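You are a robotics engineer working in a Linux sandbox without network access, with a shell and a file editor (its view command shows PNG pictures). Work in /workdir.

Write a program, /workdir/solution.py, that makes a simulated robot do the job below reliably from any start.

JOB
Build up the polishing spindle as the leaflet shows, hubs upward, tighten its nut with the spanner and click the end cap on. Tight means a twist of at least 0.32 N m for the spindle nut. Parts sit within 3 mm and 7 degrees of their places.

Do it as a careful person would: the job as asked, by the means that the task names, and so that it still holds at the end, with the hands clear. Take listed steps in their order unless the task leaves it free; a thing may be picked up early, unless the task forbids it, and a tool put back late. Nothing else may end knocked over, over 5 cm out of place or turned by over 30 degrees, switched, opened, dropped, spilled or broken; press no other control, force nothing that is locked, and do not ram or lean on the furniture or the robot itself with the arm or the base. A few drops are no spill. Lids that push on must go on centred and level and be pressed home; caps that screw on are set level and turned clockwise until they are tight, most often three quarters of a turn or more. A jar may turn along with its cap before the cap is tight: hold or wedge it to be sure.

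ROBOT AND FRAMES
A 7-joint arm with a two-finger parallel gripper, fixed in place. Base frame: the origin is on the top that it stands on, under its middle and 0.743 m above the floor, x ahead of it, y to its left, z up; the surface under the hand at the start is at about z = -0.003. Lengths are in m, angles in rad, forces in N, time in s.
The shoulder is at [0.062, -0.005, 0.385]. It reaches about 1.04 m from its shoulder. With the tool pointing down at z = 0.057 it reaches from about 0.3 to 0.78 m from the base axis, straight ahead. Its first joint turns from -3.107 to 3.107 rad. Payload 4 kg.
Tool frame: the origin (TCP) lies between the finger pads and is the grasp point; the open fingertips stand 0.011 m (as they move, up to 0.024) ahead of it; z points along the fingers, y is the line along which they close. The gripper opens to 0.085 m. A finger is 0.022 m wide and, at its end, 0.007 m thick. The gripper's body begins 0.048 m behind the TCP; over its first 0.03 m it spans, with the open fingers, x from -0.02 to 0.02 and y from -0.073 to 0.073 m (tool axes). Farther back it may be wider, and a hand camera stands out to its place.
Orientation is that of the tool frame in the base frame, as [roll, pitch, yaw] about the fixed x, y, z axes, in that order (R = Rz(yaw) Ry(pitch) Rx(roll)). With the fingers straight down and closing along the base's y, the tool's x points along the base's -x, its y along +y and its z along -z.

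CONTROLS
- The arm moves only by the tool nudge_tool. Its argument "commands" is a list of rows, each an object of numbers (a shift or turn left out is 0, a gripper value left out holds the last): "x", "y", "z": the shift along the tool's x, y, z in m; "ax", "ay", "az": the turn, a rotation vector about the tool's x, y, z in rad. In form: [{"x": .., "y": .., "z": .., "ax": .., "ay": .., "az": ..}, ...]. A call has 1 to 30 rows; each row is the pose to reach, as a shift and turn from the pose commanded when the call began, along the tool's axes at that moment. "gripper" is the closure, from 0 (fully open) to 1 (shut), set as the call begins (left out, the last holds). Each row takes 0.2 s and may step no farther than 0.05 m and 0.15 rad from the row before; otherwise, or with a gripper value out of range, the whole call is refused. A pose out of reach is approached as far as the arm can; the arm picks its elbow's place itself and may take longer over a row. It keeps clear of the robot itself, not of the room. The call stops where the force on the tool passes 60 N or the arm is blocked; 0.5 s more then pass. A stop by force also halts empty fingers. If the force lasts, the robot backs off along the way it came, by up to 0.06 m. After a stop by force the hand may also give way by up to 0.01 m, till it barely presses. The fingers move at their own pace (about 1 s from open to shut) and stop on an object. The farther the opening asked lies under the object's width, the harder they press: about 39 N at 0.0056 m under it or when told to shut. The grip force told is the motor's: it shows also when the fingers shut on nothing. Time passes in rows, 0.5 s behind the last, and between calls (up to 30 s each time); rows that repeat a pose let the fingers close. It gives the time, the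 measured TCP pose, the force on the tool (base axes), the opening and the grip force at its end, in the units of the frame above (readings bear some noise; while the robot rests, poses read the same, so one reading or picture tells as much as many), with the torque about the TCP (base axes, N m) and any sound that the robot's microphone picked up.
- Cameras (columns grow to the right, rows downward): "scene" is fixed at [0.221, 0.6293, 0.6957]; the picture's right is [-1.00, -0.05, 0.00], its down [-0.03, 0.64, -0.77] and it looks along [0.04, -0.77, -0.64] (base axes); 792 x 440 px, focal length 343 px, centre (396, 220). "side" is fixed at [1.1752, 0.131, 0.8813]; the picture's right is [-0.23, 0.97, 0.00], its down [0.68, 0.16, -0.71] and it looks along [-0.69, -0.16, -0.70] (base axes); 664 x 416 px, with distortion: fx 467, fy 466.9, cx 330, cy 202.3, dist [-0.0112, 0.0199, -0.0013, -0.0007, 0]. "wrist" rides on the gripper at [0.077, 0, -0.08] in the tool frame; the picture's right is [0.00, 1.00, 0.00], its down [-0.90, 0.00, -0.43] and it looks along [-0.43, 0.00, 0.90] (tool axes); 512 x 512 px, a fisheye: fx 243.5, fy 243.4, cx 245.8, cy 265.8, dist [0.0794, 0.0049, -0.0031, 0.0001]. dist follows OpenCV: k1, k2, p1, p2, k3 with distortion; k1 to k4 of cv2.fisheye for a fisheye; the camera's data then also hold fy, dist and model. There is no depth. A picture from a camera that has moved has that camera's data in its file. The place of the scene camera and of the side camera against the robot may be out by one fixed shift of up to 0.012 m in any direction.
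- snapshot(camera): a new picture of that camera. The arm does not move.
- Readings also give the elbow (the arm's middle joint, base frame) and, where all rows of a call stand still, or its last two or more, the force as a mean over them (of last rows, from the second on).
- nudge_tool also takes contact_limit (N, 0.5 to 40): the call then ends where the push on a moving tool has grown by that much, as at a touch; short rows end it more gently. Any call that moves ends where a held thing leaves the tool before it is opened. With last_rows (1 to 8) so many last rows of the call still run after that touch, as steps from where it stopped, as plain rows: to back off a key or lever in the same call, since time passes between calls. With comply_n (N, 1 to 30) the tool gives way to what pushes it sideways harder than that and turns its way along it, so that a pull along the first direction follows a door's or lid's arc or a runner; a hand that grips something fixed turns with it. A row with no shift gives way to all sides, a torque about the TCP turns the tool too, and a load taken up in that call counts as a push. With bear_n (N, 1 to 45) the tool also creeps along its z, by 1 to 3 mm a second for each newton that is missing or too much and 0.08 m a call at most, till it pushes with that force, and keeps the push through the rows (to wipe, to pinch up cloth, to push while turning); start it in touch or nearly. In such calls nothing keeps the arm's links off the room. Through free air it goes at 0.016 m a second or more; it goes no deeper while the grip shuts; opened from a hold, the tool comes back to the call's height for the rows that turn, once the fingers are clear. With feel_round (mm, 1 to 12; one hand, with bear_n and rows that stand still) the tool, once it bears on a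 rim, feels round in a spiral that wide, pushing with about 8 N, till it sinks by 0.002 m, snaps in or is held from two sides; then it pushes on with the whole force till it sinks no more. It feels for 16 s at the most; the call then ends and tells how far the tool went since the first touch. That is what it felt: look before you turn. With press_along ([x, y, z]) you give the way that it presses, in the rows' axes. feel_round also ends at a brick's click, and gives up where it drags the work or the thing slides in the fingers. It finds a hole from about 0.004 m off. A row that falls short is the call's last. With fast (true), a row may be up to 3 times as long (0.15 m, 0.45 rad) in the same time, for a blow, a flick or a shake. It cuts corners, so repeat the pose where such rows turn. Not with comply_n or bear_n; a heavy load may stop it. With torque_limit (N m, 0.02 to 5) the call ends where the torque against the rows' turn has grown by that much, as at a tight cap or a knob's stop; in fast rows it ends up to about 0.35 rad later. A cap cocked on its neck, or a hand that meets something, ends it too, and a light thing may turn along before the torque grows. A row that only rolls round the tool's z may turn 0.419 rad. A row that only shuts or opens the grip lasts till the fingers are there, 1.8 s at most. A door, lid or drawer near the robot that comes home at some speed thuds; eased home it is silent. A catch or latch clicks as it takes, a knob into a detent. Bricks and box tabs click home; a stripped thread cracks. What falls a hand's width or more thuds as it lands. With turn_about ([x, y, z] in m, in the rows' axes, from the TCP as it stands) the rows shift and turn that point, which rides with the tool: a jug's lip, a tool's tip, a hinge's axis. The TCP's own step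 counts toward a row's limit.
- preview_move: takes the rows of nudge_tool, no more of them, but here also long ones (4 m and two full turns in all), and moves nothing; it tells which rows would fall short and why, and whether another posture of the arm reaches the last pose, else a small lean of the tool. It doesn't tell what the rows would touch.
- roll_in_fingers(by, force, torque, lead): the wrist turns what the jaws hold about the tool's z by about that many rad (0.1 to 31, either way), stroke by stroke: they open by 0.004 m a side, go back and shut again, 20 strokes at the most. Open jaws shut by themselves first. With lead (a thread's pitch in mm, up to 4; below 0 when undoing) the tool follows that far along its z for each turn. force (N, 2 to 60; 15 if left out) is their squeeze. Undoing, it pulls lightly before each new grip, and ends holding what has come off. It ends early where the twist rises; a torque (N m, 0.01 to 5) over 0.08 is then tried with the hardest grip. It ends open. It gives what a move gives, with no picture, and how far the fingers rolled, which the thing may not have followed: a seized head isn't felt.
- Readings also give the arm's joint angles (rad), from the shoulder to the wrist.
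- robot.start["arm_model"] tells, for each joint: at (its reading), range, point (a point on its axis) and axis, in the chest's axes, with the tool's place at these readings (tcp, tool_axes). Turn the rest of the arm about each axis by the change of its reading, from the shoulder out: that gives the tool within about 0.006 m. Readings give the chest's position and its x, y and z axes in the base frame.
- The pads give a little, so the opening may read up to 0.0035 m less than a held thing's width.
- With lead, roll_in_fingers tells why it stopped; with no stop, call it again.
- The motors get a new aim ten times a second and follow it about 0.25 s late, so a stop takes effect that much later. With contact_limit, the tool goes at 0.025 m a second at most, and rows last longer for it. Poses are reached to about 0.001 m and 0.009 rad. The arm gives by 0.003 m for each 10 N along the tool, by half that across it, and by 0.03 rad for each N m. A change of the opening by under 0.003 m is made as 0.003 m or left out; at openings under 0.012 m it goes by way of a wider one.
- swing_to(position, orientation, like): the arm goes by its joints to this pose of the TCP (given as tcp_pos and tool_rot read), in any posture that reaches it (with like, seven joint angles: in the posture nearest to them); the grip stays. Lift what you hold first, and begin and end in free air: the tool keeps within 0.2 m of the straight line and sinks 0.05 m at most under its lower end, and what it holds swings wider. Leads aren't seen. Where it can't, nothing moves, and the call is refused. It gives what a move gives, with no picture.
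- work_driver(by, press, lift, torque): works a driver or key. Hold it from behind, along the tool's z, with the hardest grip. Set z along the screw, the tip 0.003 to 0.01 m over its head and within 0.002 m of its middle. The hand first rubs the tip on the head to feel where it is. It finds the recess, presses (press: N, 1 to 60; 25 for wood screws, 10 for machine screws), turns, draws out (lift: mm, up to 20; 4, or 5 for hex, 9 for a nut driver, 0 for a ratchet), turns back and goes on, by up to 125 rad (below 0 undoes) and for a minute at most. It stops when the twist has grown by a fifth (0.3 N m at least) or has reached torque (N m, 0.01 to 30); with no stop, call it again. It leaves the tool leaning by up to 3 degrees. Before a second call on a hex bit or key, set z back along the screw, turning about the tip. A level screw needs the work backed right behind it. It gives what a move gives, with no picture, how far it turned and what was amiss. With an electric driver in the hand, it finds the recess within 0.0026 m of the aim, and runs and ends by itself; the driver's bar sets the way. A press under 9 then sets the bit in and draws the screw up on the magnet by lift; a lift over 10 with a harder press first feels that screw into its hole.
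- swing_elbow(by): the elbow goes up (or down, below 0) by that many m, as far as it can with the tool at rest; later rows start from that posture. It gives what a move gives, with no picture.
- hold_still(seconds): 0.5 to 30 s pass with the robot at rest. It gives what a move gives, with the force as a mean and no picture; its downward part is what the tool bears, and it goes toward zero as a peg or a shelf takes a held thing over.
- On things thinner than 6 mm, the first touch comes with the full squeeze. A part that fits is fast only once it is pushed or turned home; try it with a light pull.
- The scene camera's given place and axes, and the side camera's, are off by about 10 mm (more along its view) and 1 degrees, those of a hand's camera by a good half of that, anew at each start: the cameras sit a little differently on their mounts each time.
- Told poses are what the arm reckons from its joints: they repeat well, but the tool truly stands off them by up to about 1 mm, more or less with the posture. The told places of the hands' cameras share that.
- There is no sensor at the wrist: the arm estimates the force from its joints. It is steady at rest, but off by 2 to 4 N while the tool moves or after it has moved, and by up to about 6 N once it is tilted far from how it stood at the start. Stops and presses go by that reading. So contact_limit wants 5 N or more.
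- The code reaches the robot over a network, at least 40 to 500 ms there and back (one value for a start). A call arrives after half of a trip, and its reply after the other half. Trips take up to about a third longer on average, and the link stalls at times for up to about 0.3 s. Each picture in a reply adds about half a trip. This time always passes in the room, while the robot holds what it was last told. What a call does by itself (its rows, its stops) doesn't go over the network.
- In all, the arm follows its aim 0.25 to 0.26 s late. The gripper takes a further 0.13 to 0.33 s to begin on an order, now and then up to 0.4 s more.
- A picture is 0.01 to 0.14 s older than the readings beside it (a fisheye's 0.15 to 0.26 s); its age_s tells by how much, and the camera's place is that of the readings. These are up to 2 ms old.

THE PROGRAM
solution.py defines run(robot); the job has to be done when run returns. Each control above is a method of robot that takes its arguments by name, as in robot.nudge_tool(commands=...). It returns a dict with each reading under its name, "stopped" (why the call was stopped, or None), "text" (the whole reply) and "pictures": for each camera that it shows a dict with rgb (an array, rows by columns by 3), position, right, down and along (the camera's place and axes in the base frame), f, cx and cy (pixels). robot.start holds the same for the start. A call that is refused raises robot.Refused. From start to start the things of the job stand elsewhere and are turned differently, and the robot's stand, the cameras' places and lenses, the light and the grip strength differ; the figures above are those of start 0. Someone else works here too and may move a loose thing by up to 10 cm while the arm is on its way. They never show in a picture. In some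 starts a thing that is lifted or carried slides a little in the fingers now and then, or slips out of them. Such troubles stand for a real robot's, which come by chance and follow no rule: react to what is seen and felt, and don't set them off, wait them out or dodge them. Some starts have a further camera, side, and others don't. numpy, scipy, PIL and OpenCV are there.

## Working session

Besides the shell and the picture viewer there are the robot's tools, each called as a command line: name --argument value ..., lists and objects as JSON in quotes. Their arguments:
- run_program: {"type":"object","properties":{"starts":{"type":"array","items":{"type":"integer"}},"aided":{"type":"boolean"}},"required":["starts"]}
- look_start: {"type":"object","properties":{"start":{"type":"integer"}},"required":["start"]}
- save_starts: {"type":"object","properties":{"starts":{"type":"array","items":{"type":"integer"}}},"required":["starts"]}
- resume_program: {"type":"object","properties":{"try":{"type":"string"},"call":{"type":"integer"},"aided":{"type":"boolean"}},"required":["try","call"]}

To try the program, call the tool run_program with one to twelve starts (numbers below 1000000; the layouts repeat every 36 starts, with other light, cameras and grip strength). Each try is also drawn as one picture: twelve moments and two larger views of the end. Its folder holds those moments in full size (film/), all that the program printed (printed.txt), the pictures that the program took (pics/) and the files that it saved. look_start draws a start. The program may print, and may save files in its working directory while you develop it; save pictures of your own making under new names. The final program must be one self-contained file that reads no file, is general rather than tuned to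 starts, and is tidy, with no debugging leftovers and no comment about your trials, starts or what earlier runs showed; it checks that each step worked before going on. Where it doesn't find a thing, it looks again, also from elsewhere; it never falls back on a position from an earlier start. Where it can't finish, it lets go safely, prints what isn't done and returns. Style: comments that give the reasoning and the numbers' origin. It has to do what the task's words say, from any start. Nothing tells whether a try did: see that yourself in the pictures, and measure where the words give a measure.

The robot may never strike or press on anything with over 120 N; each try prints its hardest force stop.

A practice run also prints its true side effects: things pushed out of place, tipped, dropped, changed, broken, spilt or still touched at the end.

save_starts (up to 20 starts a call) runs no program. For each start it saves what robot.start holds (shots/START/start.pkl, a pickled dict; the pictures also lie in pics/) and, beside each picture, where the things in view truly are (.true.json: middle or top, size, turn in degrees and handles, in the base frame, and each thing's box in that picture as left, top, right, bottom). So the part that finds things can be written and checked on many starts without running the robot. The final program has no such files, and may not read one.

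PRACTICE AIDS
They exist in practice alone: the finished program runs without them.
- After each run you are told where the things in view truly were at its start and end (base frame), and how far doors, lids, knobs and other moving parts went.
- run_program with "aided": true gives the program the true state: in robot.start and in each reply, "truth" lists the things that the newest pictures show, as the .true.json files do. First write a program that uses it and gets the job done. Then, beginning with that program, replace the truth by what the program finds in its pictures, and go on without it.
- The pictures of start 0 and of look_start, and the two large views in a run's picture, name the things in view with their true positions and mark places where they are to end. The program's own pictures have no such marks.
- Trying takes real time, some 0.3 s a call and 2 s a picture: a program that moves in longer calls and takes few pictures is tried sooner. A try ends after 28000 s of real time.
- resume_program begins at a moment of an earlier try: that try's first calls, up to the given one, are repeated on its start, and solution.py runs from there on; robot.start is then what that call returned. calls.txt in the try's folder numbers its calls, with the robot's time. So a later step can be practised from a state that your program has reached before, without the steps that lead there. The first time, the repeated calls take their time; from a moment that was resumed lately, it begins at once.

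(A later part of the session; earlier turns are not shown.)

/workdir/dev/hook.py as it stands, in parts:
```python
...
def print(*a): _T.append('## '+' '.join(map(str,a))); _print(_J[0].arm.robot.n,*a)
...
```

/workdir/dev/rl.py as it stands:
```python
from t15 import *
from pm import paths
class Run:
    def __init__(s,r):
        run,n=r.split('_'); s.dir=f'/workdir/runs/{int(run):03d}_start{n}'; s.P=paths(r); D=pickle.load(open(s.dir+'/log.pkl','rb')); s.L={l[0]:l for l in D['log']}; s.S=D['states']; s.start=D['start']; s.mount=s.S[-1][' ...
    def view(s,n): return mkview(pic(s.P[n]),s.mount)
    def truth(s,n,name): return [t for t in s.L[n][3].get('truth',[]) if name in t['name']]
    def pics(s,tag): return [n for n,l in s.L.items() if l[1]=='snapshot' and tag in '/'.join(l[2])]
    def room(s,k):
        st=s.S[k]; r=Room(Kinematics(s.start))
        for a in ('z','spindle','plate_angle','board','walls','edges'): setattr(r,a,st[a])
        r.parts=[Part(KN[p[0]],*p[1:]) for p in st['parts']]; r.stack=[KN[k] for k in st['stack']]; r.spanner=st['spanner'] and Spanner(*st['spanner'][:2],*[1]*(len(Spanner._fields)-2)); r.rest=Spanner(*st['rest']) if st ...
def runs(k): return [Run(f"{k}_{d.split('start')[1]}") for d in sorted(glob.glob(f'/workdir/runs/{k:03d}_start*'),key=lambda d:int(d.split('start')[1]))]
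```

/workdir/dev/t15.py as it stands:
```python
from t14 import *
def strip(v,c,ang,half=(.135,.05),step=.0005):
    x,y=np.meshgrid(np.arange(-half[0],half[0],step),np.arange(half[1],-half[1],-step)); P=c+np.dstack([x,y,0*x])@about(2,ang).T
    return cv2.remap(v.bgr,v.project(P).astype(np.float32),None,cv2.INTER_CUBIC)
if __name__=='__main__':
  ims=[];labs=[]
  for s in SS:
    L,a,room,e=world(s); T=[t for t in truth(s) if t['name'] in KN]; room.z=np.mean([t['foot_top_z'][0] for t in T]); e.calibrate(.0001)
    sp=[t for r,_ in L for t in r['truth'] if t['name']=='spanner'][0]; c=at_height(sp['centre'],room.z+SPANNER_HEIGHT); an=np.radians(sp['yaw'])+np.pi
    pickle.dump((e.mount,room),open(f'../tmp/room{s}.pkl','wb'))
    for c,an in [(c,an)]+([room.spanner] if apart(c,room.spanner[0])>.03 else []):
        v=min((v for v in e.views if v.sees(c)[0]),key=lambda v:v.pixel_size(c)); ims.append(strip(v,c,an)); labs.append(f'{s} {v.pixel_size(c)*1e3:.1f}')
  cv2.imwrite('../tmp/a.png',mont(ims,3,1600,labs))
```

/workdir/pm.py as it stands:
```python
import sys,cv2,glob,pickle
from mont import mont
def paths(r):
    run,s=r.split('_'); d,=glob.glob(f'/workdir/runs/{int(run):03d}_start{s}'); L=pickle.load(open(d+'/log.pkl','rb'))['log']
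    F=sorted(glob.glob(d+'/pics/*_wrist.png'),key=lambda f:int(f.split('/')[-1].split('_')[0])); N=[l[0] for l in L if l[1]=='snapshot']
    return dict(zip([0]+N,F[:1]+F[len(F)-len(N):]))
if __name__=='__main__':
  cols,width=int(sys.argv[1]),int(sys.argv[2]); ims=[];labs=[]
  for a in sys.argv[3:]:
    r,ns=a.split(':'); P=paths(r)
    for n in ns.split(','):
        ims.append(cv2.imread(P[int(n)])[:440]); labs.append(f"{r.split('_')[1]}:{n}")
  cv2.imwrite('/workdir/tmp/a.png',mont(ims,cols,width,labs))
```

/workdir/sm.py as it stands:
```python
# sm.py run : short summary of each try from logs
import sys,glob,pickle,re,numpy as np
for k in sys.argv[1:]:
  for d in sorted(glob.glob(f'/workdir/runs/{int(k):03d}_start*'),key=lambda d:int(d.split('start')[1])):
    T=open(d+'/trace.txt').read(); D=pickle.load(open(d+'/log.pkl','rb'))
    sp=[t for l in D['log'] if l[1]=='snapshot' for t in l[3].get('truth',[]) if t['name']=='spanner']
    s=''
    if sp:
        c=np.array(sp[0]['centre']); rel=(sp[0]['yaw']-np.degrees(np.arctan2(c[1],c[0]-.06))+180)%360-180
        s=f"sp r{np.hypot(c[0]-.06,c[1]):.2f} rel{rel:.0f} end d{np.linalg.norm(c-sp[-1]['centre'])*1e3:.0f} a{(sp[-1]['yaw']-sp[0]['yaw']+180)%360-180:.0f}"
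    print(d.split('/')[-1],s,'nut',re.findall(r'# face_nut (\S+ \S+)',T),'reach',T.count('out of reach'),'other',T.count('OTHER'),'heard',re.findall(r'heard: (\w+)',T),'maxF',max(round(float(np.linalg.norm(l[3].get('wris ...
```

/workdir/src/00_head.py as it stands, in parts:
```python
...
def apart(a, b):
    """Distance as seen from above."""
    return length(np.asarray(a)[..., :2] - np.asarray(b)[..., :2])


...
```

run_program --starts '[19,26,32,34,22,35,1,5,8,9,11,23]' --aided true

```text
start 19: the program ran to its end; ended at 1538 s after 650 calls; force stops 0; side effects: none; picture: runs/040_start19/film.png
truly, at the start (base frame, m): shaft collar middle [0.959, 0.142, 0.003], turned -132.0 degrees; flange middle [0.63, 0.133, 0.002], turned 171.0 degrees; felt wheel middle [0.915, -0.023, 0.011], turned -175.0 degrees; flange middle [0.336, -0.177, 0.002], turned -52.0 degrees; spacer middle [0.595, -0.208, 0.006], turned 35.0 degrees; flange middle [0.79, 0.143, 0.002], turned 135.0 degrees; brush wheel middle [0.744, -0.131, 0.011], turned 100.0 degrees; flange middle [0.29, -0.084, 0.002], turned -76.0 degrees; spacer middle [0.412, 0.058, 0.006], turned -147.0 degrees; flange middle [0.517, 0.078, 0.002], turned 3.0 degrees; mop wheel middle [0.461, -0.258, 0.011], turned -164.0 degrees; flange middle [0.673, -0.029, 0.002], turned -89.0 degrees; thrust washer middle [0.438, -0.048, 0.001], turned 94.0 degrees; spindle nut middle [0.297, 0.026, 0.002], turned -99.0 degrees; end cap middle [0.553, -0.143, 0.007], turned 9.0 degrees
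truly, at the end (base frame, m): shaft collar middle [0.54, -0.048, 0.033], turned 138.0 degrees; flange middle [0.54, -0.048, 0.108], turned 167.0 degrees; felt wheel middle [0.54, -0.048, 0.062], turned 145.0 degrees; flange middle [0.54, -0.049, 0.171], turned -55.0 degrees; spacer middle [0.54, -0.048, 0.094], turned 105.0 degrees; flange middle [0.54, -0.048, 0.044], turned 95.0 degrees; brush wheel middle [0.54, -0.048, 0.126], turned 120.0 degrees; flange middle [0.54, -0.048, 0.208], turned -121.0 degrees; spacer middle [0.539, -0.048, 0.158], turned -175.0 degrees; flange middle [0.54, -0.048, 0.145], turned 4.0 degrees; mop wheel middle [0.54, -0.049, 0.19], turned -126.0 degrees; flange middle [0.539, -0.048, 0.081], turned -119.0 degrees; thrust washer middle [0.54, -0.048, 0.217], turned 75.0 degrees; spindle nut middle [0.54, -0.048, 0.226], turned 160.0 degrees; end cap middle [0.54, -0.048, 0.245], turned -40.0 degrees
179 Trying to put on the brush wheel (step 8): it slipped out of the fingers.
258 Trying to put on the flange (step 11): it slipped out of the fingers.
297 Trying to put on the mop wheel (step 12): it slipped out of the fingers.
376 Trying to run the nut down: it slipped out of the fingers.
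512 Trying to put the spanner back: it does not lie on its rest.
643 The spindle is built up.

start 26: the program ran to its end; ended at 1144 s after 536 calls; force stops 0; side effects: none; picture: runs/040_start26/film.png
truly, at the start (base frame, m): shaft collar middle [0.883, 0.062, 0.002], turned -91.0 degrees; flange middle [0.403, 0.102, 0.0], turned 164.0 degrees; felt wheel middle [0.824, -0.079, 0.01], turned 118.0 degrees; flange middle [0.512, 0.131, 0.0], turned 36.0 degrees; spacer middle [0.718, 0.108, 0.005], turned -29.0 degrees; flange middle [0.628, 0.11, 0.0], turned -25.0 degrees; brush wheel middle [0.581, -0.113, 0.01], turned -106.0 degrees; flange middle [0.344, 0.187, 0.0], turned 160.0 degrees; spacer middle [0.38, -0.027, 0.005], turned -115.0 degrees; flange middle [0.807, 0.093, 0.0], turned 66.0 degrees; mop wheel middle [0.343, -0.192, 0.01], turned -110.0 degrees; flange middle [0.7, -0.046, 0.0], turned 83.0 degrees; thrust washer middle [0.253, 0.126, 0.0], turned -157.0 degrees; spindle nut middle [0.323, 0.013, 0.0], turned -23.0 degrees; end cap middle [0.461, -0.044, 0.005], turned 29.0 degrees
truly, at the end (base frame, m): shaft collar middle [0.556, -0.005, 0.032], turned -73.0 degrees; flange middle [0.556, -0.006, 0.17], turned 166.0 degrees; felt wheel middle [0.557, -0.006, 0.061], turned 148.0 degrees; flange middle [0.556, -0.006, 0.143], turned 25.0 degrees; spacer middle [0.557, -0.006, 0.092], turned -59.0 degrees; flange middle [0.557, -0.005, 0.106], turned -46.0 degrees; brush wheel middle [0.556, -0.005, 0.124], turned -95.0 degrees; flange middle [0.556, -0.006, 0.207], turned 159.0 degrees; spacer middle [0.556, -0.006, 0.156], turned -135.0 degrees; flange middle [0.557, -0.005, 0.042], turned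 76.0 degrees; mop wheel middle [0.557, -0.006, 0.188], turned -49.0 degrees; flange middle [0.556, -0.006, 0.079], turned 62.0 degrees; thrust washer middle [0.556, -0.006, 0.215], turned -147.0 degrees; spindle nut middle [0.556, -0.005, 0.224], turned -19.0 degrees; end cap middle [0.556, -0.005, 0.244], turned 19.0 degrees; leaflet middle [0.718, -0.348, 0.128], turned 176.0 degrees
251 Trying to put on the flange (step 11): it slipped out of the fingers.
519 The spindle is built up.

start 32: the program ran to its end; ended at 1061 s after 452 calls; force stops 0; side effects: none; picture: runs/040_start32/film.png
truly, at the start (base frame, m): shaft collar middle [0.749, 0.4, 0.0], turned 19.0 degrees; flange middle [0.535, 0.437, -0.002], turned 102.0 degrees; felt wheel middle [0.844, 0.089, 0.008], turned 153.0 degrees; flange middle [0.37, 0.286, -0.002], turned 49.0 degrees; spacer middle [0.417, 0.176, 0.003], turned -157.0 degrees; flange middle [0.875, 0.23, -0.002], turned -179.0 degrees; brush wheel middle [0.693, 0.185, 0.008], turned -129.0 degrees; flange middle [0.404, 0.448, -0.002], turned -24.0 degrees; spacer middle [0.303, 0.313, 0.003], turned 0.0 degrees; flange middle [0.645, 0.341, -0.002], turned 150.0 degrees; mop wheel middle [0.281, 0.167, 0.008], turned -77.0 degrees; flange middle [0.311, 0.395, -0.002], turned 86.0 degrees; thrust washer middle [0.242, 0.343, -0.002], turned -85.0 degrees; spindle nut middle [0.21, 0.468, -0.002], turned -46.0 degrees; end cap middle [0.38, 0.358, 0.003], turned 84.0 degrees
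truly, at the end (base frame, m): shaft collar middle [0.484, 0.274, 0.03], turned -5.0 degrees; flange middle [0.485, 0.275, 0.104], turned 84.0 degrees; felt wheel middle [0.485, 0.274, 0.059], turned 143.0 degrees; flange middle [0.485, 0.274, 0.205], turned 50.0 degrees; spacer middle [0.485, 0.274, 0.09], turned -136.0 degrees; flange middle [0.485, 0.274, 0.04], turned 160.0 degrees; brush wheel middle [0.484, 0.274, 0.122], turned -135.0 degrees; flange middle [0.485, 0.275, 0.141], turned -46.0 degrees; spacer middle [0.484, 0.274, 0.154], turned 0.0 degrees; flange middle [0.484, 0.274, 0.077], turned 119.0 degrees; mop wheel middle [0.484, 0.275, 0.186], turned -36.0 degrees; flange middle [0.485, 0.274, 0.168], turned 86.0 degrees; thrust washer middle [0.484, 0.274, 0.213], turned -86.0 degrees; spindle nut middle [0.484, 0.274, 0.222], turned 154.0 degrees; end cap middle [0.484, 0.274, 0.242], turned 94.0 degrees
450 The spindle is built up.

start 34: the program ran to its end; ended at 1442 s after 724 calls; force stops 0; side effects: none; picture: runs/040_start34/film.png
truly, at the start (base frame, m): shaft collar middle [0.597, 0.554, 0.002], turned -26.0 degrees; flange middle [0.412, 0.5, 0.0], turned 116.0 degrees; felt wheel middle [0.593, 0.42, 0.01], turned -161.0 degrees; flange middle [0.32, 0.481, 0.0], turned 133.0 degrees; spacer middle [0.495, 0.478, 0.005], turned 171.0 degrees; flange middle [0.614, 0.267, 0.0], turned -151.0 degrees; brush wheel middle [0.445, 0.373, 0.01], turned 114.0 degrees; flange middle [-0.01, 0.47, 0.0], turned 178.0 degrees; spacer middle [0.241, 0.562, 0.005], turned 138.0 degrees; flange middle [0.437, 0.226, 0.0], turned -126.0 degrees; mop wheel middle [0.133, 0.384, 0.01], turned 56.0 degrees;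 flange middle [0.281, 0.221, 0.0], turned 89.0 degrees; thrust washer middle [0.214, 0.502, 0.0], turned 130.0 degrees; spindle nut middle [0.177, 0.248, 0.0], turned 127.0 degrees; end cap middle [0.027, 0.285, 0.005], turned -122.0 degrees
truly, at the end (base frame, m): shaft collar middle [0.3, 0.362, 0.032], turned -55.0 degrees; flange middle [0.3, 0.362, 0.079], turned 89.0 degrees; felt wheel middle [0.3, 0.362, 0.061], turned -169.0 degrees; flange middle [0.299, 0.362, 0.106], turned 102.0 degrees; spacer middle [0.3, 0.362, 0.093], turned 161.0 degrees; flange middle [0.3, 0.363, 0.042], turned -148.0 degrees; brush wheel middle [0.3, 0.363, 0.124], turned 136.0 degrees; flange middle [0.3, 0.363, 0.143], turned 127.0 degrees; spacer middle [0.3, 0.362, 0.156], turned 127.0 degrees; flange middle [0.3, 0.362, 0.17], turned -125.0 degrees; mop wheel middle [0.3, 0.362, 0.188], turned 45.0 degrees; flange middle [0.3, 0.362, 0.207], turned 49.0 degrees; thrust washer middle [0.3, 0.363, 0.215], turned 84.0 degrees; spindle nut middle [0.3, 0.362, 0.224], turned 131.0 degrees; end cap middle [0.3, 0.362, 0.244], turned -61.0 degrees; leaflet middle [0.556, 0.011, 0.128], turned -166.0 degrees
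42 Trying to measure the bench: the fingers did not meet the bench where it was seen.
49 Trying to measure the bench: the fingers did not meet the bench where it was seen.
711 The spindle is built up.

start 22: the program ran to its end; ended at 1035 s after 475 calls; force stops 0; side effects: none; picture: runs/040_start22/film.png
truly, at the start (base frame, m): shaft collar middle [0.52, 0.434, -0.001], turned 14.0 degrees; flange middle [0.337, 0.519, -0.002], turned 23.0 degrees; felt wheel middle [0.686, 0.294, 0.007], turned 48.0 degrees; flange middle [0.417, 0.531, -0.002], turned -5.0 degrees; spacer middle [0.422, 0.352, 0.002], turned -104.0 degrees; flange middle [0.615, 0.493, -0.002], turned 172.0 degrees; brush wheel middle [0.463, 0.225, 0.007], turned 44.0 degrees; flange middle [0.18, 0.234, -0.002], turned 44.0 degrees; spacer middle [0.191, 0.399, 0.002], turned 127.0 degrees; flange middle [0.434, 0.455, -0.002], turned 13.0 degrees; mop wheel middle [0.062, 0.326, 0.007], turned 86.0 degrees; flange middle [0.217, 0.323, -0.002], turned 161.0 degrees; thrust washer middle [0.263, 0.476, -0.003], turned -175.0 degrees; spindle nut middle [0.273, 0.24, -0.002], turned -57.0 degrees; end cap middle [0.132, 0.47, 0.003], turned -2.0 degrees
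truly, at the end (base frame, m): shaft collar middle [0.295, 0.36, 0.029], turned 62.0 degrees; flange middle [0.295, 0.36, 0.14], turned -10.0 degrees; felt wheel middle [0.295, 0.36, 0.058], turned 39.0 degrees; flange middle [0.295, 0.36, 0.077], turned -39.0 degrees; spacer middle [0.295, 0.36, 0.09], turned -103.0 degrees; flange middle [0.295, 0.36, 0.04], turned -132.0 degrees; brush wheel middle [0.295, 0.36, 0.122], turned 69.0 degrees; flange middle [0.295, 0.36, 0.204], turned 31.0 degrees; spacer middle [0.295, 0.36, 0.154], turned 147.0 degrees; flange middle [0.295, 0.36, 0.103], turned -11.0 degrees; mop wheel middle [0.295, 0.36, 0.186], turned 46.0 degrees; flange middle [0.295, 0.36, 0.167], turned 111.0 degrees; thrust washer middle [0.295, 0.36, 0.213], turned 130.0 degrees; spindle nut middle [0.295, 0.36, 0.222], turned 160.0 degrees; end cap middle [0.295, 0.36, 0.241], turned -12.0 degrees
176 Trying to put on the brush wheel (step 8): it slipped out of the fingers.
474 The spindle is built up.

start 35: the program ran to its end; ended at 1219 s after 620 calls; force stops 0; side effects: none; picture: runs/040_start35/film.png
truly, at the start (base frame, m): shaft collar middle [0.686, 0.283, 0.002], turned 173.0 degrees; flange middle [0.569, 0.318, 0.001], turned 166.0 degrees; felt wheel middle [0.862, 0.2, 0.01], turned 166.0 degrees; flange middle [0.413, 0.265, 0.001], turned 177.0 degrees; spacer middle [0.67, 0.138, 0.005], turned -73.0 degrees; flange middle [0.512, 0.026, 0.001], turned 8.0 degrees; brush wheel middle [0.778, 0.018, 0.01], turned 55.0 degrees; flange middle [0.29, 0.273, 0.001], turned 0.0 degrees; spacer middle [0.427, 0.206, 0.005], turned 167.0 degrees; flange middle [0.728, 0.207, 0.001], turned -21.0 degrees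; mop wheel middle [0.388, 0.071, 0.01], turned 161.0 degrees; flange middle [0.646, 0.204, 0.001], turned -23.0 degrees; thrust washer middle [0.353, 0.304, 0.0], turned -118.0 degrees; spindle nut middle [0.468, 0.268, 0.001], turned -117.0 degrees; end cap middle [0.511, 0.256, 0.006], turned 179.0 degrees
truly, at the end (base frame, m): shaft collar middle [0.528, 0.151, 0.032], turned -146.0 degrees; flange middle [0.527, 0.151, 0.106], turned 136.0 degrees; felt wheel middle [0.528, 0.151, 0.061], turned 132.0 degrees; flange middle [0.527, 0.151, 0.143], turned 159.0 degrees; spacer middle [0.527, 0.151, 0.093], turned -83.0 degrees; flange middle [0.528, 0.151, 0.207], turned 1.0 degrees; brush wheel middle [0.528, 0.151, 0.125], turned 40.0 degrees; flange middle [0.528, 0.151, 0.17], turned 10.0 degrees; spacer middle [0.528, 0.151, 0.157], turned 176.0 degrees; flange middle [0.528, 0.151, 0.043], turned -43.0 degrees; mop wheel middle [0.527, 0.151, 0.189], turned -140.0 degrees; flange middle [0.527, 0.151, 0.08], turned -43.0 degrees; thrust washer middle [0.528, 0.151, 0.216], turned -143.0 degrees; spindle nut middle [0.527, 0.151, 0.225], turned -110.0 degrees; end cap middle [0.527, 0.151, 0.244], turned 179.0 degrees; leaflet middle [0.712, -0.21, 0.129], turned 164.0 degrees
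75 Trying to put on the flange (step 3): it slipped out of the fingers.
194 Trying to put on the brush wheel (step 8): it slipped out of the fingers.
282 Trying to put on the mop wheel (step 12): the mop wheel is not where it was seen.
407 Trying to tighten the nut: it slipped out of the fingers.
489 Trying to tighten the nut: it slipped out of the fingers.
609 The spindle is built up.

start 1: the program ran to its end; ended at 955 s after 445 calls; force stops 0; side effects: none; picture: runs/040_start1/film.png
truly, at the start (base frame, m): shaft collar middle [0.722, -0.416, 0.004], turned 160.0 degrees; flange middle [0.744, -0.215, 0.003], turned 122.0 degrees; felt wheel middle [0.783, -0.574, 0.012], turned -75.0 degrees; flange middle [0.423, -0.115, 0.003], turned -158.0 degrees; spacer middle [0.522, -0.453, 0.007], turned -39.0 degrees; flange middle [0.815, -0.333, 0.003], turned -29.0 degrees; brush wheel middle [0.591, -0.381, 0.012], turned -69.0 degrees; flange middle [0.637, -0.092, 0.003], turned -50.0 degrees; spacer middle [0.413, -0.003, 0.007], turned -50.0 degrees; flange middle [0.687, -0.154, 0.003], turned 114.0 degrees; mop wheel middle [0.326, -0.036, 0.012], turned -131.0 degrees; flange middle [0.359, -0.238, 0.003], turned -152.0 degrees; thrust washer middle [0.528, 0.075, 0.002], turned -70.0 degrees; spindle nut middle [0.488, -0.092, 0.003], turned -65.0 degrees; end cap middle [0.495, -0.03, 0.008], turned -27.0 degrees
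truly, at the end (base frame, m): shaft collar middle [0.527, -0.208, 0.034], turned -148.0 degrees; flange middle [0.528, -0.209, 0.082], turned 142.0 degrees; felt wheel middle [0.527, -0.209, 0.063], turned 4.0 degrees; flange middle [0.527, -0.209, 0.209], turned -138.0 degrees; spacer middle [0.527, -0.209, 0.095], turned -49.0 degrees; flange middle [0.528, -0.209, 0.045], turned 22.0 degrees; brush wheel middle [0.527, -0.209, 0.127], turned -78.0 degrees; flange middle [0.527, -0.209, 0.146], turned -81.0 degrees; spacer middle [0.527, -0.209, 0.159], turned -30.0 degrees; flange middle [0.527, -0.209, 0.109], turned 94.0 degrees; mop wheel middle [0.527, -0.208, 0.191], turned -112.0 degrees; flange middle [0.527, -0.209, 0.172], turned -110.0 degrees; thrust washer middle [0.527, -0.209, 0.218], turned -90.0 degrees; spindle nut middle [0.527, -0.209, 0.227], turned -121.0 degrees; end cap middle [0.527, -0.209, 0.246], turned -6.0 degrees
443 The spindle is built up.

start 5: the program ran to its end; ended at 1195 s after 572 calls; force stops 1, the hardest at 60 N; side effects: none; picture: runs/040_start5/film.png
truly, at the start (base frame, m): shaft collar middle [0.716, -0.036, -0.002], turned 124.0 degrees; flange middle [0.663, 0.057, -0.003], turned -62.0 degrees; felt wheel middle [0.713, -0.225, 0.006], turned -60.0 degrees; flange middle [0.489, 0.255, -0.003], turned -122.0 degrees; spacer middle [0.564, -0.061, 0.001], turned -69.0 degrees; flange middle [0.824, -0.013, -0.003], turned -11.0 degrees; brush wheel middle [0.472, -0.149, 0.006], turned -80.0 degrees; flange middle [0.353, 0.216, -0.003], turned 53.0 degrees; spacer middle [0.346, -0.083, 0.001], turned 144.0 degrees; flange middle [0.537, 0.07, -0.003], turned -33.0 degrees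; mop wheel middle [0.306, 0.08, 0.006], turned 166.0 degrees; flange middle [0.284, 0.392, -0.003], turned -21.0 degrees; thrust washer middle [0.554, 0.192, -0.004], turned -157.0 degrees; spindle nut middle [0.207, 0.147, -0.003], turned 133.0 degrees; end cap middle [0.42, -0.052, 0.002], turned -106.0 degrees
truly, at the end (base frame, m): shaft collar middle [0.461, 0.029, 0.028], turned -108.0 degrees; flange middle [0.461, 0.029, 0.076], turned -42.0 degrees; felt wheel middle [0.462, 0.029, 0.057], turned -16.0 degrees; flange middle [0.461, 0.029, 0.103], turned -122.0 degrees; spacer middle [0.462, 0.029, 0.089], turned -32.0 degrees; flange middle [0.461, 0.029, 0.039], turned 34.0 degrees; brush wheel middle [0.462, 0.029, 0.121], turned -78.0 degrees; flange middle [0.462, 0.029, 0.203], turned 54.0 degrees; spacer middle [0.462, 0.029, 0.153], turned 163.0 degrees; flange middle [0.462, 0.029, 0.14], turned -24.0 degrees; mop wheel middle [0.462, 0.029, 0.185], turned 146.0 degrees; flange middle [0.461, 0.029, 0.166], turned -80.0 degrees; thrust washer middle [0.462, 0.029, 0.212], turned 150.0 degrees; spindle nut middle [0.462, 0.029, 0.221], turned -30.0 degrees; end cap middle [0.462, 0.029, 0.24], turned 75.0 degrees
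371 Trying to put on the thrust washer (step 14): it slipped out of the fingers.
563 The spindle is built up.

start 8: the program ran to its end; ended at 4304 s after 1839 calls; force stops 86, the hardest at 114 N; side effects: pressed on the robot itself with the arm or base; picture: runs/040_start8/film.png
truly, at the start (base frame, m): shaft collar middle [0.639, -0.148, -0.001], turned -27.0 degrees; flange middle [0.546, -0.332, -0.003], turned 7.0 degrees; felt wheel middle [0.687, -0.397, 0.007], turned -27.0 degrees; flange middle [0.345, 0.403, -0.003], turned -164.0 degrees; spacer middle [0.556, -0.148, 0.002], turned 95.0 degrees; flange middle [0.749, -0.153, -0.003], turned 54.0 degrees; brush wheel middle [0.494, -0.225, 0.007], turned 152.0 degrees; flange middle [0.589, 0.005, -0.003], turned -67.0 degrees; spacer middle [0.38, 0.221, 0.002], turned 17.0 degrees; flange middle [0.767, -0.275, -0.003], turned 34.0 degrees; mop wheel middle [0.288, 0.138, 0.007], turned -50.0 degrees; flange middle [0.315, 0.03, -0.003], turned -35.0 degrees; thrust washer middle [0.534, 0.155, -0.003], turned 37.0 degrees; spindle nut middle [0.258, -0.092, -0.002], turned -179.0 degrees; end cap middle [0.355, -0.127, 0.002], turned -40.0 degrees
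truly, at the end (base frame, m): shaft collar middle [0.449, -0.032, 0.029], turned -171.0 degrees; flange middle [0.448, -0.032, 0.103], turned 7.0 degrees; felt wheel middle [0.449, -0.032, 0.058], turned -39.0 degrees; flange middle [0.449, -0.032, 0.167], turned 124.0 degrees; spacer middle [0.449, -0.032, 0.09], turned 80.0 degrees; flange middle [0.449, -0.032, 0.076], turned 21.0 degrees; brush wheel middle [0.449, -0.032, 0.122], turned 151.0 degrees; flange middle [0.449, -0.032, 0.14], turned -97.0 degrees; spacer middle [0.449, -0.033, 0.154], turned -2.0 degrees; flange middle [0.449, -0.032, 0.039], turned 15.0 degrees; mop wheel middle [0.449, -0.032, 0.185], turned -50.0 degrees; flange middle [0.448, -0.032, 0.204], turned -55.0 degrees; thrust washer middle [0.449, -0.032, 0.212], turned -3.0 degrees; spindle nut middle [0.23, -0.058, -0.002], turned -145.0 degrees; end cap middle [0.372, -0.062, 0.002], turned -60.0 degrees
546 Trying to run the nut down: no spindle nut is to be seen.
736 Trying to run the nut down: no spindle nut is to be seen.
920 Trying to run the nut down: no spindle nut is to be seen.
1090 Trying to run the nut down: no spindle nut is to be seen.
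1233 Trying to run the nut down: no spindle nut is to be seen.
1427 Trying to run the nut down: no spindle nut is to be seen.
1627 Trying to run the nut down: no spindle nut is to be seen.
1829 Trying to run the nut down: no spindle nut is to be seen.
1830 The hand stays where it is: the arm did not get there.
1830 Not done: run the nut down; tighten the nut; put the spanner back; put the spanner's rest back; set the cap on the tip; click the cap home.

start 9: the program ran to its end; ended at 1083 s after 504 calls; force stops 0; side effects: none; picture: runs/040_start9/film.png
truly, at the start (base frame, m): shaft collar middle [0.698, 0.283, -0.001], turned 89.0 degrees; flange middle [0.323, 0.431, -0.002], turned 107.0 degrees; felt wheel middle [0.925, 0.43, 0.007], turned 143.0 degrees; flange middle [0.658, 0.199, -0.002], turned -48.0 degrees; spacer middle [0.704, 0.442, 0.002], turned -10.0 degrees; flange middle [0.832, 0.297, -0.002], turned 104.0 degrees; brush wheel middle [0.48, 0.194, 0.007], turned 112.0 degrees; flange middle [0.403, 0.474, -0.002], turned -108.0 degrees; spacer middle [0.579, 0.433, 0.002], turned -147.0 degrees; flange middle [0.631, 0.309, -0.002], turned 173.0 degrees; mop wheel middle [0.319, 0.314, 0.007], turned 87.0 degrees; flange middle [0.421, 0.381, -0.002], turned 62.0 degrees; thrust washer middle [0.425, 0.078, -0.003], turned 55.0 degrees; spindle nut middle [0.242, 0.452, -0.002], turned -85.0 degrees; end cap middle [0.209, 0.227, 0.003], turned 143.0 degrees
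truly, at the end (base frame, m): shaft collar middle [0.527, 0.327, 0.029], turned 83.0 degrees; flange middle [0.528, 0.326, 0.205], turned 100.0 degrees; felt wheel middle [0.528, 0.327, 0.058], turned -142.0 degrees; flange middle [0.527, 0.327, 0.104], turned -5.0 degrees; spacer middle [0.527, 0.327, 0.09], turned 19.0 degrees; flange middle [0.527, 0.327, 0.04], turned 170.0 degrees; brush wheel middle [0.527, 0.327, 0.122], turned 121.0 degrees; flange middle [0.527, 0.327, 0.141], turned -124.0 degrees; spacer middle [0.528, 0.327, 0.154], turned -164.0 degrees; flange middle [0.527, 0.327, 0.077], turned -180.0 degrees; mop wheel middle [0.528, 0.326, 0.186], turned 115.0 degrees; flange middle [0.528, 0.327, 0.168], turned 62.0 degrees; thrust washer middle [0.528, 0.327, 0.213], turned 103.0 degrees; spindle nut middle [0.527, 0.327, 0.222], turned -91.0 degrees; end cap middle [0.527, 0.327, 0.242], turned 51.0 degrees; leaflet middle [0.709, -0.045, 0.126], turned -174.0 degrees
96 Trying to put on the felt wheel (step 4): it slipped out of the fingers.
179 Trying to put on the flange (step 7): it slipped out of the fingers.
339 Trying to put on the thrust washer (step 14): it slipped out of the fingers.
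500 The spindle is built up.

start 11: the program ran to its end; ended at 986 s after 460 calls; force stops 0; side effects: none; picture: runs/040_start11/film.png
truly, at the start (base frame, m): shaft collar middle [0.618, 0.48, 0.002], turned 44.0 degrees; flange middle [0.605, 0.344, 0.001], turned 18.0 degrees; felt wheel middle [0.785, 0.386, 0.01], turned 73.0 degrees; flange middle [0.337, 0.368, 0.001], turned -132.0 degrees; spacer middle [0.528, 0.434, 0.005], turned 111.0 degrees; flange middle [0.417, 0.406, 0.001], turned 113.0 degrees; brush wheel middle [0.653, 0.203, 0.01], turned 86.0 degrees; flange middle [0.385, 0.156, 0.001], turned -4.0 degrees; spacer middle [0.141, 0.188, 0.005], turned -97.0 degrees; flange middle [0.824, 0.239, 0.001], turned -115.0 degrees; mop wheel middle [0.265, 0.207, 0.01], turned -172.0 degrees; flange middle [0.431, 0.494, 0.001], turned -164.0 degrees; thrust washer middle [0.472, 0.173, 0.0], turned 153.0 degrees; spindle nut middle [0.226, 0.367, 0.001], turned 170.0 degrees; end cap middle [0.359, 0.466, 0.006], turned -28.0 degrees
truly, at the end (base frame, m): shaft collar middle [0.474, 0.323, 0.032], turned 95.0 degrees; flange middle [0.473, 0.323, 0.08], turned 24.0 degrees; felt wheel middle [0.474, 0.323, 0.061], turned 43.0 degrees; flange middle [0.474, 0.323, 0.143], turned -142.0 degrees; spacer middle [0.473, 0.323, 0.093], turned 91.0 degrees; flange middle [0.473, 0.323, 0.106], turned 118.0 degrees; brush wheel middle [0.473, 0.323, 0.125], turned 105.0 degrees; flange middle [0.473, 0.323, 0.17], turned -4.0 degrees; spacer middle [0.474, 0.323, 0.157], turned -158.0 degrees; flange middle [0.474, 0.323, 0.043], turned -121.0 degrees; mop wheel middle [0.473, 0.323, 0.189], turned 129.0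 degrees; flange middle [0.474, 0.323, 0.207], turned 166.0 degrees; thrust washer middle [0.474, 0.323, 0.216], turned 171.0 degrees; spindle nut middle [0.473, 0.323, 0.225], turned -170.0 degrees; end cap middle [0.474, 0.323, 0.244], turned -29.0 degrees
457 The spindle is built up.

start 23: the program ran to its end; ended at 1002 s after 464 calls; force stops 0; side effects: none; picture: runs/040_start23/film.png
truly, at the start (base frame, m): shaft collar middle [0.879, -0.187, 0.004], turned 173.0 degrees; flange middle [0.395, -0.017, 0.002], turned -39.0 degrees; felt wheel middle [0.755, -0.304, 0.012], turned 112.0 degrees; flange middle [0.463, 0.17, 0.002], turned -142.0 degrees; spacer middle [0.66, -0.091, 0.007], turned -83.0 degrees; flange middle [0.662, -0.389, 0.002], turned 129.0 degrees; brush wheel middle [0.532, -0.262, 0.012], turned 78.0 degrees; flange middle [0.595, 0.019, 0.002], turned 70.0 degrees; spacer middle [0.278, 0.014, 0.007], turned 61.0 degrees; flange middle [0.677, -0.186, 0.002], turned -139.0 degrees; mop wheel middle [0.306, -0.129, 0.012], turned 18.0 degrees; flange middle [0.319, 0.15, 0.002], turned 107.0 degrees; thrust washer middle [0.451, 0.034, 0.002], turned 146.0 degrees; spindle nut middle [0.458, -0.184, 0.003], turned 116.0 degrees; end cap middle [0.342, 0.228, 0.007], turned -35.0 degrees
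truly, at the end (base frame, m): shaft collar middle [0.498, -0.079, 0.034], turned 97.0 degrees; flange middle [0.498, -0.079, 0.172], turned -34.0 degrees; felt wheel middle [0.498, -0.079, 0.063], turned 84.0 degrees; flange middle [0.498, -0.079, 0.145], turned -148.0 degrees; spacer middle [0.498, -0.079, 0.095], turned -104.0 degrees; flange middle [0.498, -0.079, 0.044], turned 108.0 degrees; brush wheel middle [0.498, -0.079, 0.127], turned 76.0 degrees; flange middle [0.498, -0.079, 0.108], turned 51.0 degrees; spacer middle [0.498, -0.079, 0.159], turned 71.0 degrees; flange middle [0.498, -0.079, 0.081], turned -146.0 degrees; mop wheel middle [0.498, -0.079, 0.19], turned 26.0 degrees; flange middle [0.498, -0.079, 0.209], turned 112.0 degrees; thrust washer middle [0.498, -0.079, 0.217], turned 100.0 degrees; spindle nut middle [0.498, -0.079, 0.227], turned 110.0 degrees; end cap middle [0.498, -0.079, 0.246], turned -35.0 degrees
199 Trying to put on the flange (step 9): it slipped out of the fingers.
464 The spindle is built up.
```

```bash
cd /workdir; python sm.py 40 | cut -c1-330; grep -n "60 N\|force\|blocked" runs/040_start8/trace.txt | cut -c1-170 | head -30;  grep -n "force\|blocked" runs/040_start5/trace.txt | cut -c1-170 | head; cd dev; python - <<'E'
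from rl import *
r=Run('40_8')
for nm in('spindle nut','end cap'):
  last=None
  for n,l in r.L.items():
    t=[x for x in l[3].get('truth',[]) if x['name']==nm]
    if t and l[1]=='snapshot' and (last is None or apart(t[0]['centre'],last)>.002): last=t[0]['centre']; print(nm,n,last,t[0]['tilt'])
for s in r.S: print(s['n'],[(p[1][:2].round(3),round(p[3],2)) for p in s['parts'] if p[0]=='spindle nut'],end='; ')
E
```

```text
040_start1 sp r0.21 rel-148 end d2 a0 nut ['20.4 23.0'] reach 0 other 1 heard ['snap'] maxF 19
040_start5 sp r0.26 rel163 end d2 a1 nut ['53.6 53.0'] reach 0 other 1 heard ['snap'] maxF 23
040_start8 sp r0.32 rel147 end d0 a0 nut [] reach 0 other 29 heard [] maxF 57
040_start9 sp r0.41 rel-159 end d1 a1 nut ['50.2 52.0'] reach 0 other 1 heard ['thud', 'snap'] maxF 19
040_start11 sp r0.23 rel-168 end d1 a1 nut ['31.6 32.0'] reach 0 other 0 heard ['snap'] maxF 14
040_start19 sp r0.15 rel-45 end d36 a-2 nut ['58.3 3.0'] reach 0 other 1 heard ['thud', 'thud', 'snap'] maxF 32
040_start22 sp r0.48 rel-179 end d1 a0 nut ['4.0 3.0'] reach 0 other 1 heard ['snap'] maxF 18
040_start23 sp r0.20 rel170 end d1 a1 nut ['9.2 11.0'] reach 0 other 0 heard ['snap'] maxF 21
040_start26 sp r0.15 rel-36 end d9 a1 nut ['1.0 3.0'] reach 0 other 1 heard ['thud', 'snap'] maxF 14
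040_start32 sp r0.26 rel167 end d1 a1 nut ['57.1 57.0'] reach 0 other 0 heard ['snap'] maxF 32
040_start34 sp r0.38 rel148 end d1 a0 nut ['40.4 41.0', '38.2 38.0', '36.2 37.0', '33.1 34.0', '55.6 56.0', '19.6 19.0'] reach 0 other 3 heard ['snap'] maxF 19
040_start35 sp r0.13 rel-138 end d58 a0 nut ['32.5 33.0'] reach 0 other 1 heard ['thud', 'snap'] maxF 26
35:41 117 measure/feel_bench/shift [403.0 103.0 16.8] F[0 -2 1] o0.0 stopped in row 15: the force on the tool chan 
48:53 150 stack/take/pick [635.2 -158.8 14.0] F[1 -4 -1] o49.3 stopped in row 9: the force on the tool chang 
61:65 184 stack/lower_onto_spindle/lead [445.4 -23.2 46.1] F[0 2 2] o37.2 stopped in row 23: the force on the tool chan 
72:75 200 stack/take/pick [761.7 -266.9 13.6] F[-1 3 6] o55.7 stopped in row 9: the force on the tool chang 
84:86 222 stack/lower_onto_spindle/lead [446.6 -22.8 56.5] F[-2 2 4] o51.5 stopped in row 22: the force on the tool chan 
95:96 238 stack/take/pick [684.5 -386.3 28.8] F[1 2 4] o50.7 stopped in row 9: the force on the tool chang 
107:107 259 stack/lower_onto_spindle/lead [448.5 -21.0 82.1] F[-2 3 3] o40.0 stopped in row 21: the force on the tool chan 
118:117 273 stack/take/pick [745.3 -144.2 11.8] F[0 2 2] o62.7 stopped in row 9: the force on the tool chang 
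130:128 293 stack/lower_onto_spindle/lead [450.5 -23.9 93.1] F[-0 3 4] o51.5 stopped in row 19: the force on the tool chan 
141:138 308 stack/take/pick [558.0 -136.4 15.7] F[-2 2 4] o34.4 stopped in row 9: the force on the tool chang 
152:148 326 stack/lower_onto_spindle/lead [451.9 -22.7 104.7] F[-1 2 5] o23.5 stopped in row 18: the force on the tool chan 
164:159 342 stack/take/pick [547.1 -322.7 13.0] F[-0 2 4] o62.4 stopped in row 9: the force on the tool chang 
175:169 360 stack/lower_onto_spindle/lead [450.0 -24.3 120.8] F[-2 2 4] o49.6 stopped in row 16: the force on the tool chan 
187:180 375 stack/take/pick [494.6 -213.5 29.4] F[-0 3 3] o50.4 stopped in row 9: the force on the tool chang 
199:191 393 stack/lower_onto_spindle/lead [450.7 -21.1 146.8] F[-1 2 3] o38.1 stopped in row 15: the force on the tool chan 
210:201 406 stack/take/pick [587.3 12.7 13.0] F[0 2 4] o62.4 stopped in row 9: the force on the tool chang 
221:211 422 stack/lower_onto_spindle/lead [451.5 -23.8 157.8] F[-0 2 4] o51.5 stopped in row 12: the force on the tool chan 
231:220 434 stack/take/pick [380.2 233.8 14.8] F[-2 3 4] o34.4 stopped in row 8: the force on the tool chang 
243:231 451 stack/lower_onto_spindle/lead [452.1 -21.1 167.6] F[-0 2 4] o22.7 stopped in row 11: the force on the tool chan 
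253:240 465 stack/take/pick [335.0 404.7 12.9] F[2 1 -0] o62.7 stopped in row 9: the force on the tool chang 
265:251 482 stack/lower_onto_spindle/lead [447.3 -24.6 185.8] F[-0 4 4] o51.5 stopped in row 9: the force on the tool chang 
275:260 495 stack/take/pick [286.4 148.1 30.2] F[-1 3 3] o51.2 stopped in row 8: the force on the tool chang 
287:271 511 stack/lower_onto_spindle/lead [446.8 -21.9 210.3] F[-1 2 2] o38.9 stopped in row 9: the force on the tool chang 
298:281 524 stack/take/pick [314.9 38.9 12.8] F[0 3 3] o63.3 stopped in row 8: the force on the tool chang 
309:291 538 stack/lower_onto_spindle/lead [451.4 -24.1 221.4] F[-0 2 4] o52.1 stopped in row 6: the force on the tool chang 
320:301 552 stack/take/pick [529.3 166.0 15.3] F[1 3 2] o40.9 stopped in row 9: the force on the tool chang 
331:311 565 stack/lower_onto_spindle/lead [452.0 -23.0 231.9] F[-1 4 3] o28.3 stopped in row 5: the force on the tool chang 
612:655 1374 look/travel/swing/swing_toward [194.2 -541.3 200.7] F[3 1 1] o85.1 the force on the tool passed its limit at 74  
624:671 1403 look/travel/swing/swing_toward [634.3 -417.2 220.8] F[-0 -1 4] o85.7 the force on the tool passed its limit at 81  
625:672 1410 look/travel/swing/swing_toward [463.3 -234.5 235.0] F[-5 -3 5] o86.0 the force on the tool passed its limit at 67  
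33:39 111 measure/feel_bench/shift [568.9 -263.9 15.4] F[-2 -0 4] o0.0 stopped in row 17: the force on the tool chan 
93:114 288 stack/take/pick [709.0 -27.0 12.6] F[-3 1 4] o49.3 stopped in row 9: the force on the tool chang 
107:127 316 stack/lower_onto_spindle/lead [456.9 19.8 46.2] F[-2 -2 2] o36.4 stopped in row 23: the force on the tool chan 
118:137 330 stack/take/pick [815.8 -18.4 10.9] F[-1 -1 2] o62.9 stopped in row 8: the force on the tool chang 
130:148 351 stack/lower_onto_spindle/lead [459.4 20.8 56.9] F[-2 -1 2] o51.7 stopped in row 22: the force on the tool chan 
140:157 364 stack/take/pick [702.4 -227.6 29.2] F[-2 -0 4] o51.3 stopped in row 8: the force on the tool chang 
152:168 380 stack/lower_onto_spindle/lead [457.6 19.6 185.5] F[-1 3 1] o39.4 stopped in row 11: the force on the tool chan 
153:169 382 stack/lower_onto_spindle/lead [458.4 21.1 147.5] F[-1 3 3] o39.4 stopped in row 5: the force on the tool passe 
154:170 386 stack/lower_onto_spindle/lead [458.1 20.3 84.3] F[-2 -0 3] o39.4 stopped in row 8: the force on the tool chang 
165:180 402 stack/take/pick [657.6 49.3 11.6] F[-2 -2 2] o63.2 stopped in row 8: the force on the tool chang 
spindle nut 3 [0.258, -0.092, -0.002] 0
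spindle nut 619 [0.23, -0.058, -0.002] 0
end cap 3 [0.355, -0.127, 0.002] 0
end cap 619 [0.368, -0.09, 0.002] 0
end cap 676 [0.372, -0.062, 0.002] 0
34 [(array([ 0.258, -0.092]), np.float64(0.54))]; 46 []; 67 []; 88 []; 109 []; 130 []; 150 []; 171 []; 193 []; 213 []; 233 []; 253 []; 273 []; 293 []; 313 []; 1829 []; 
```

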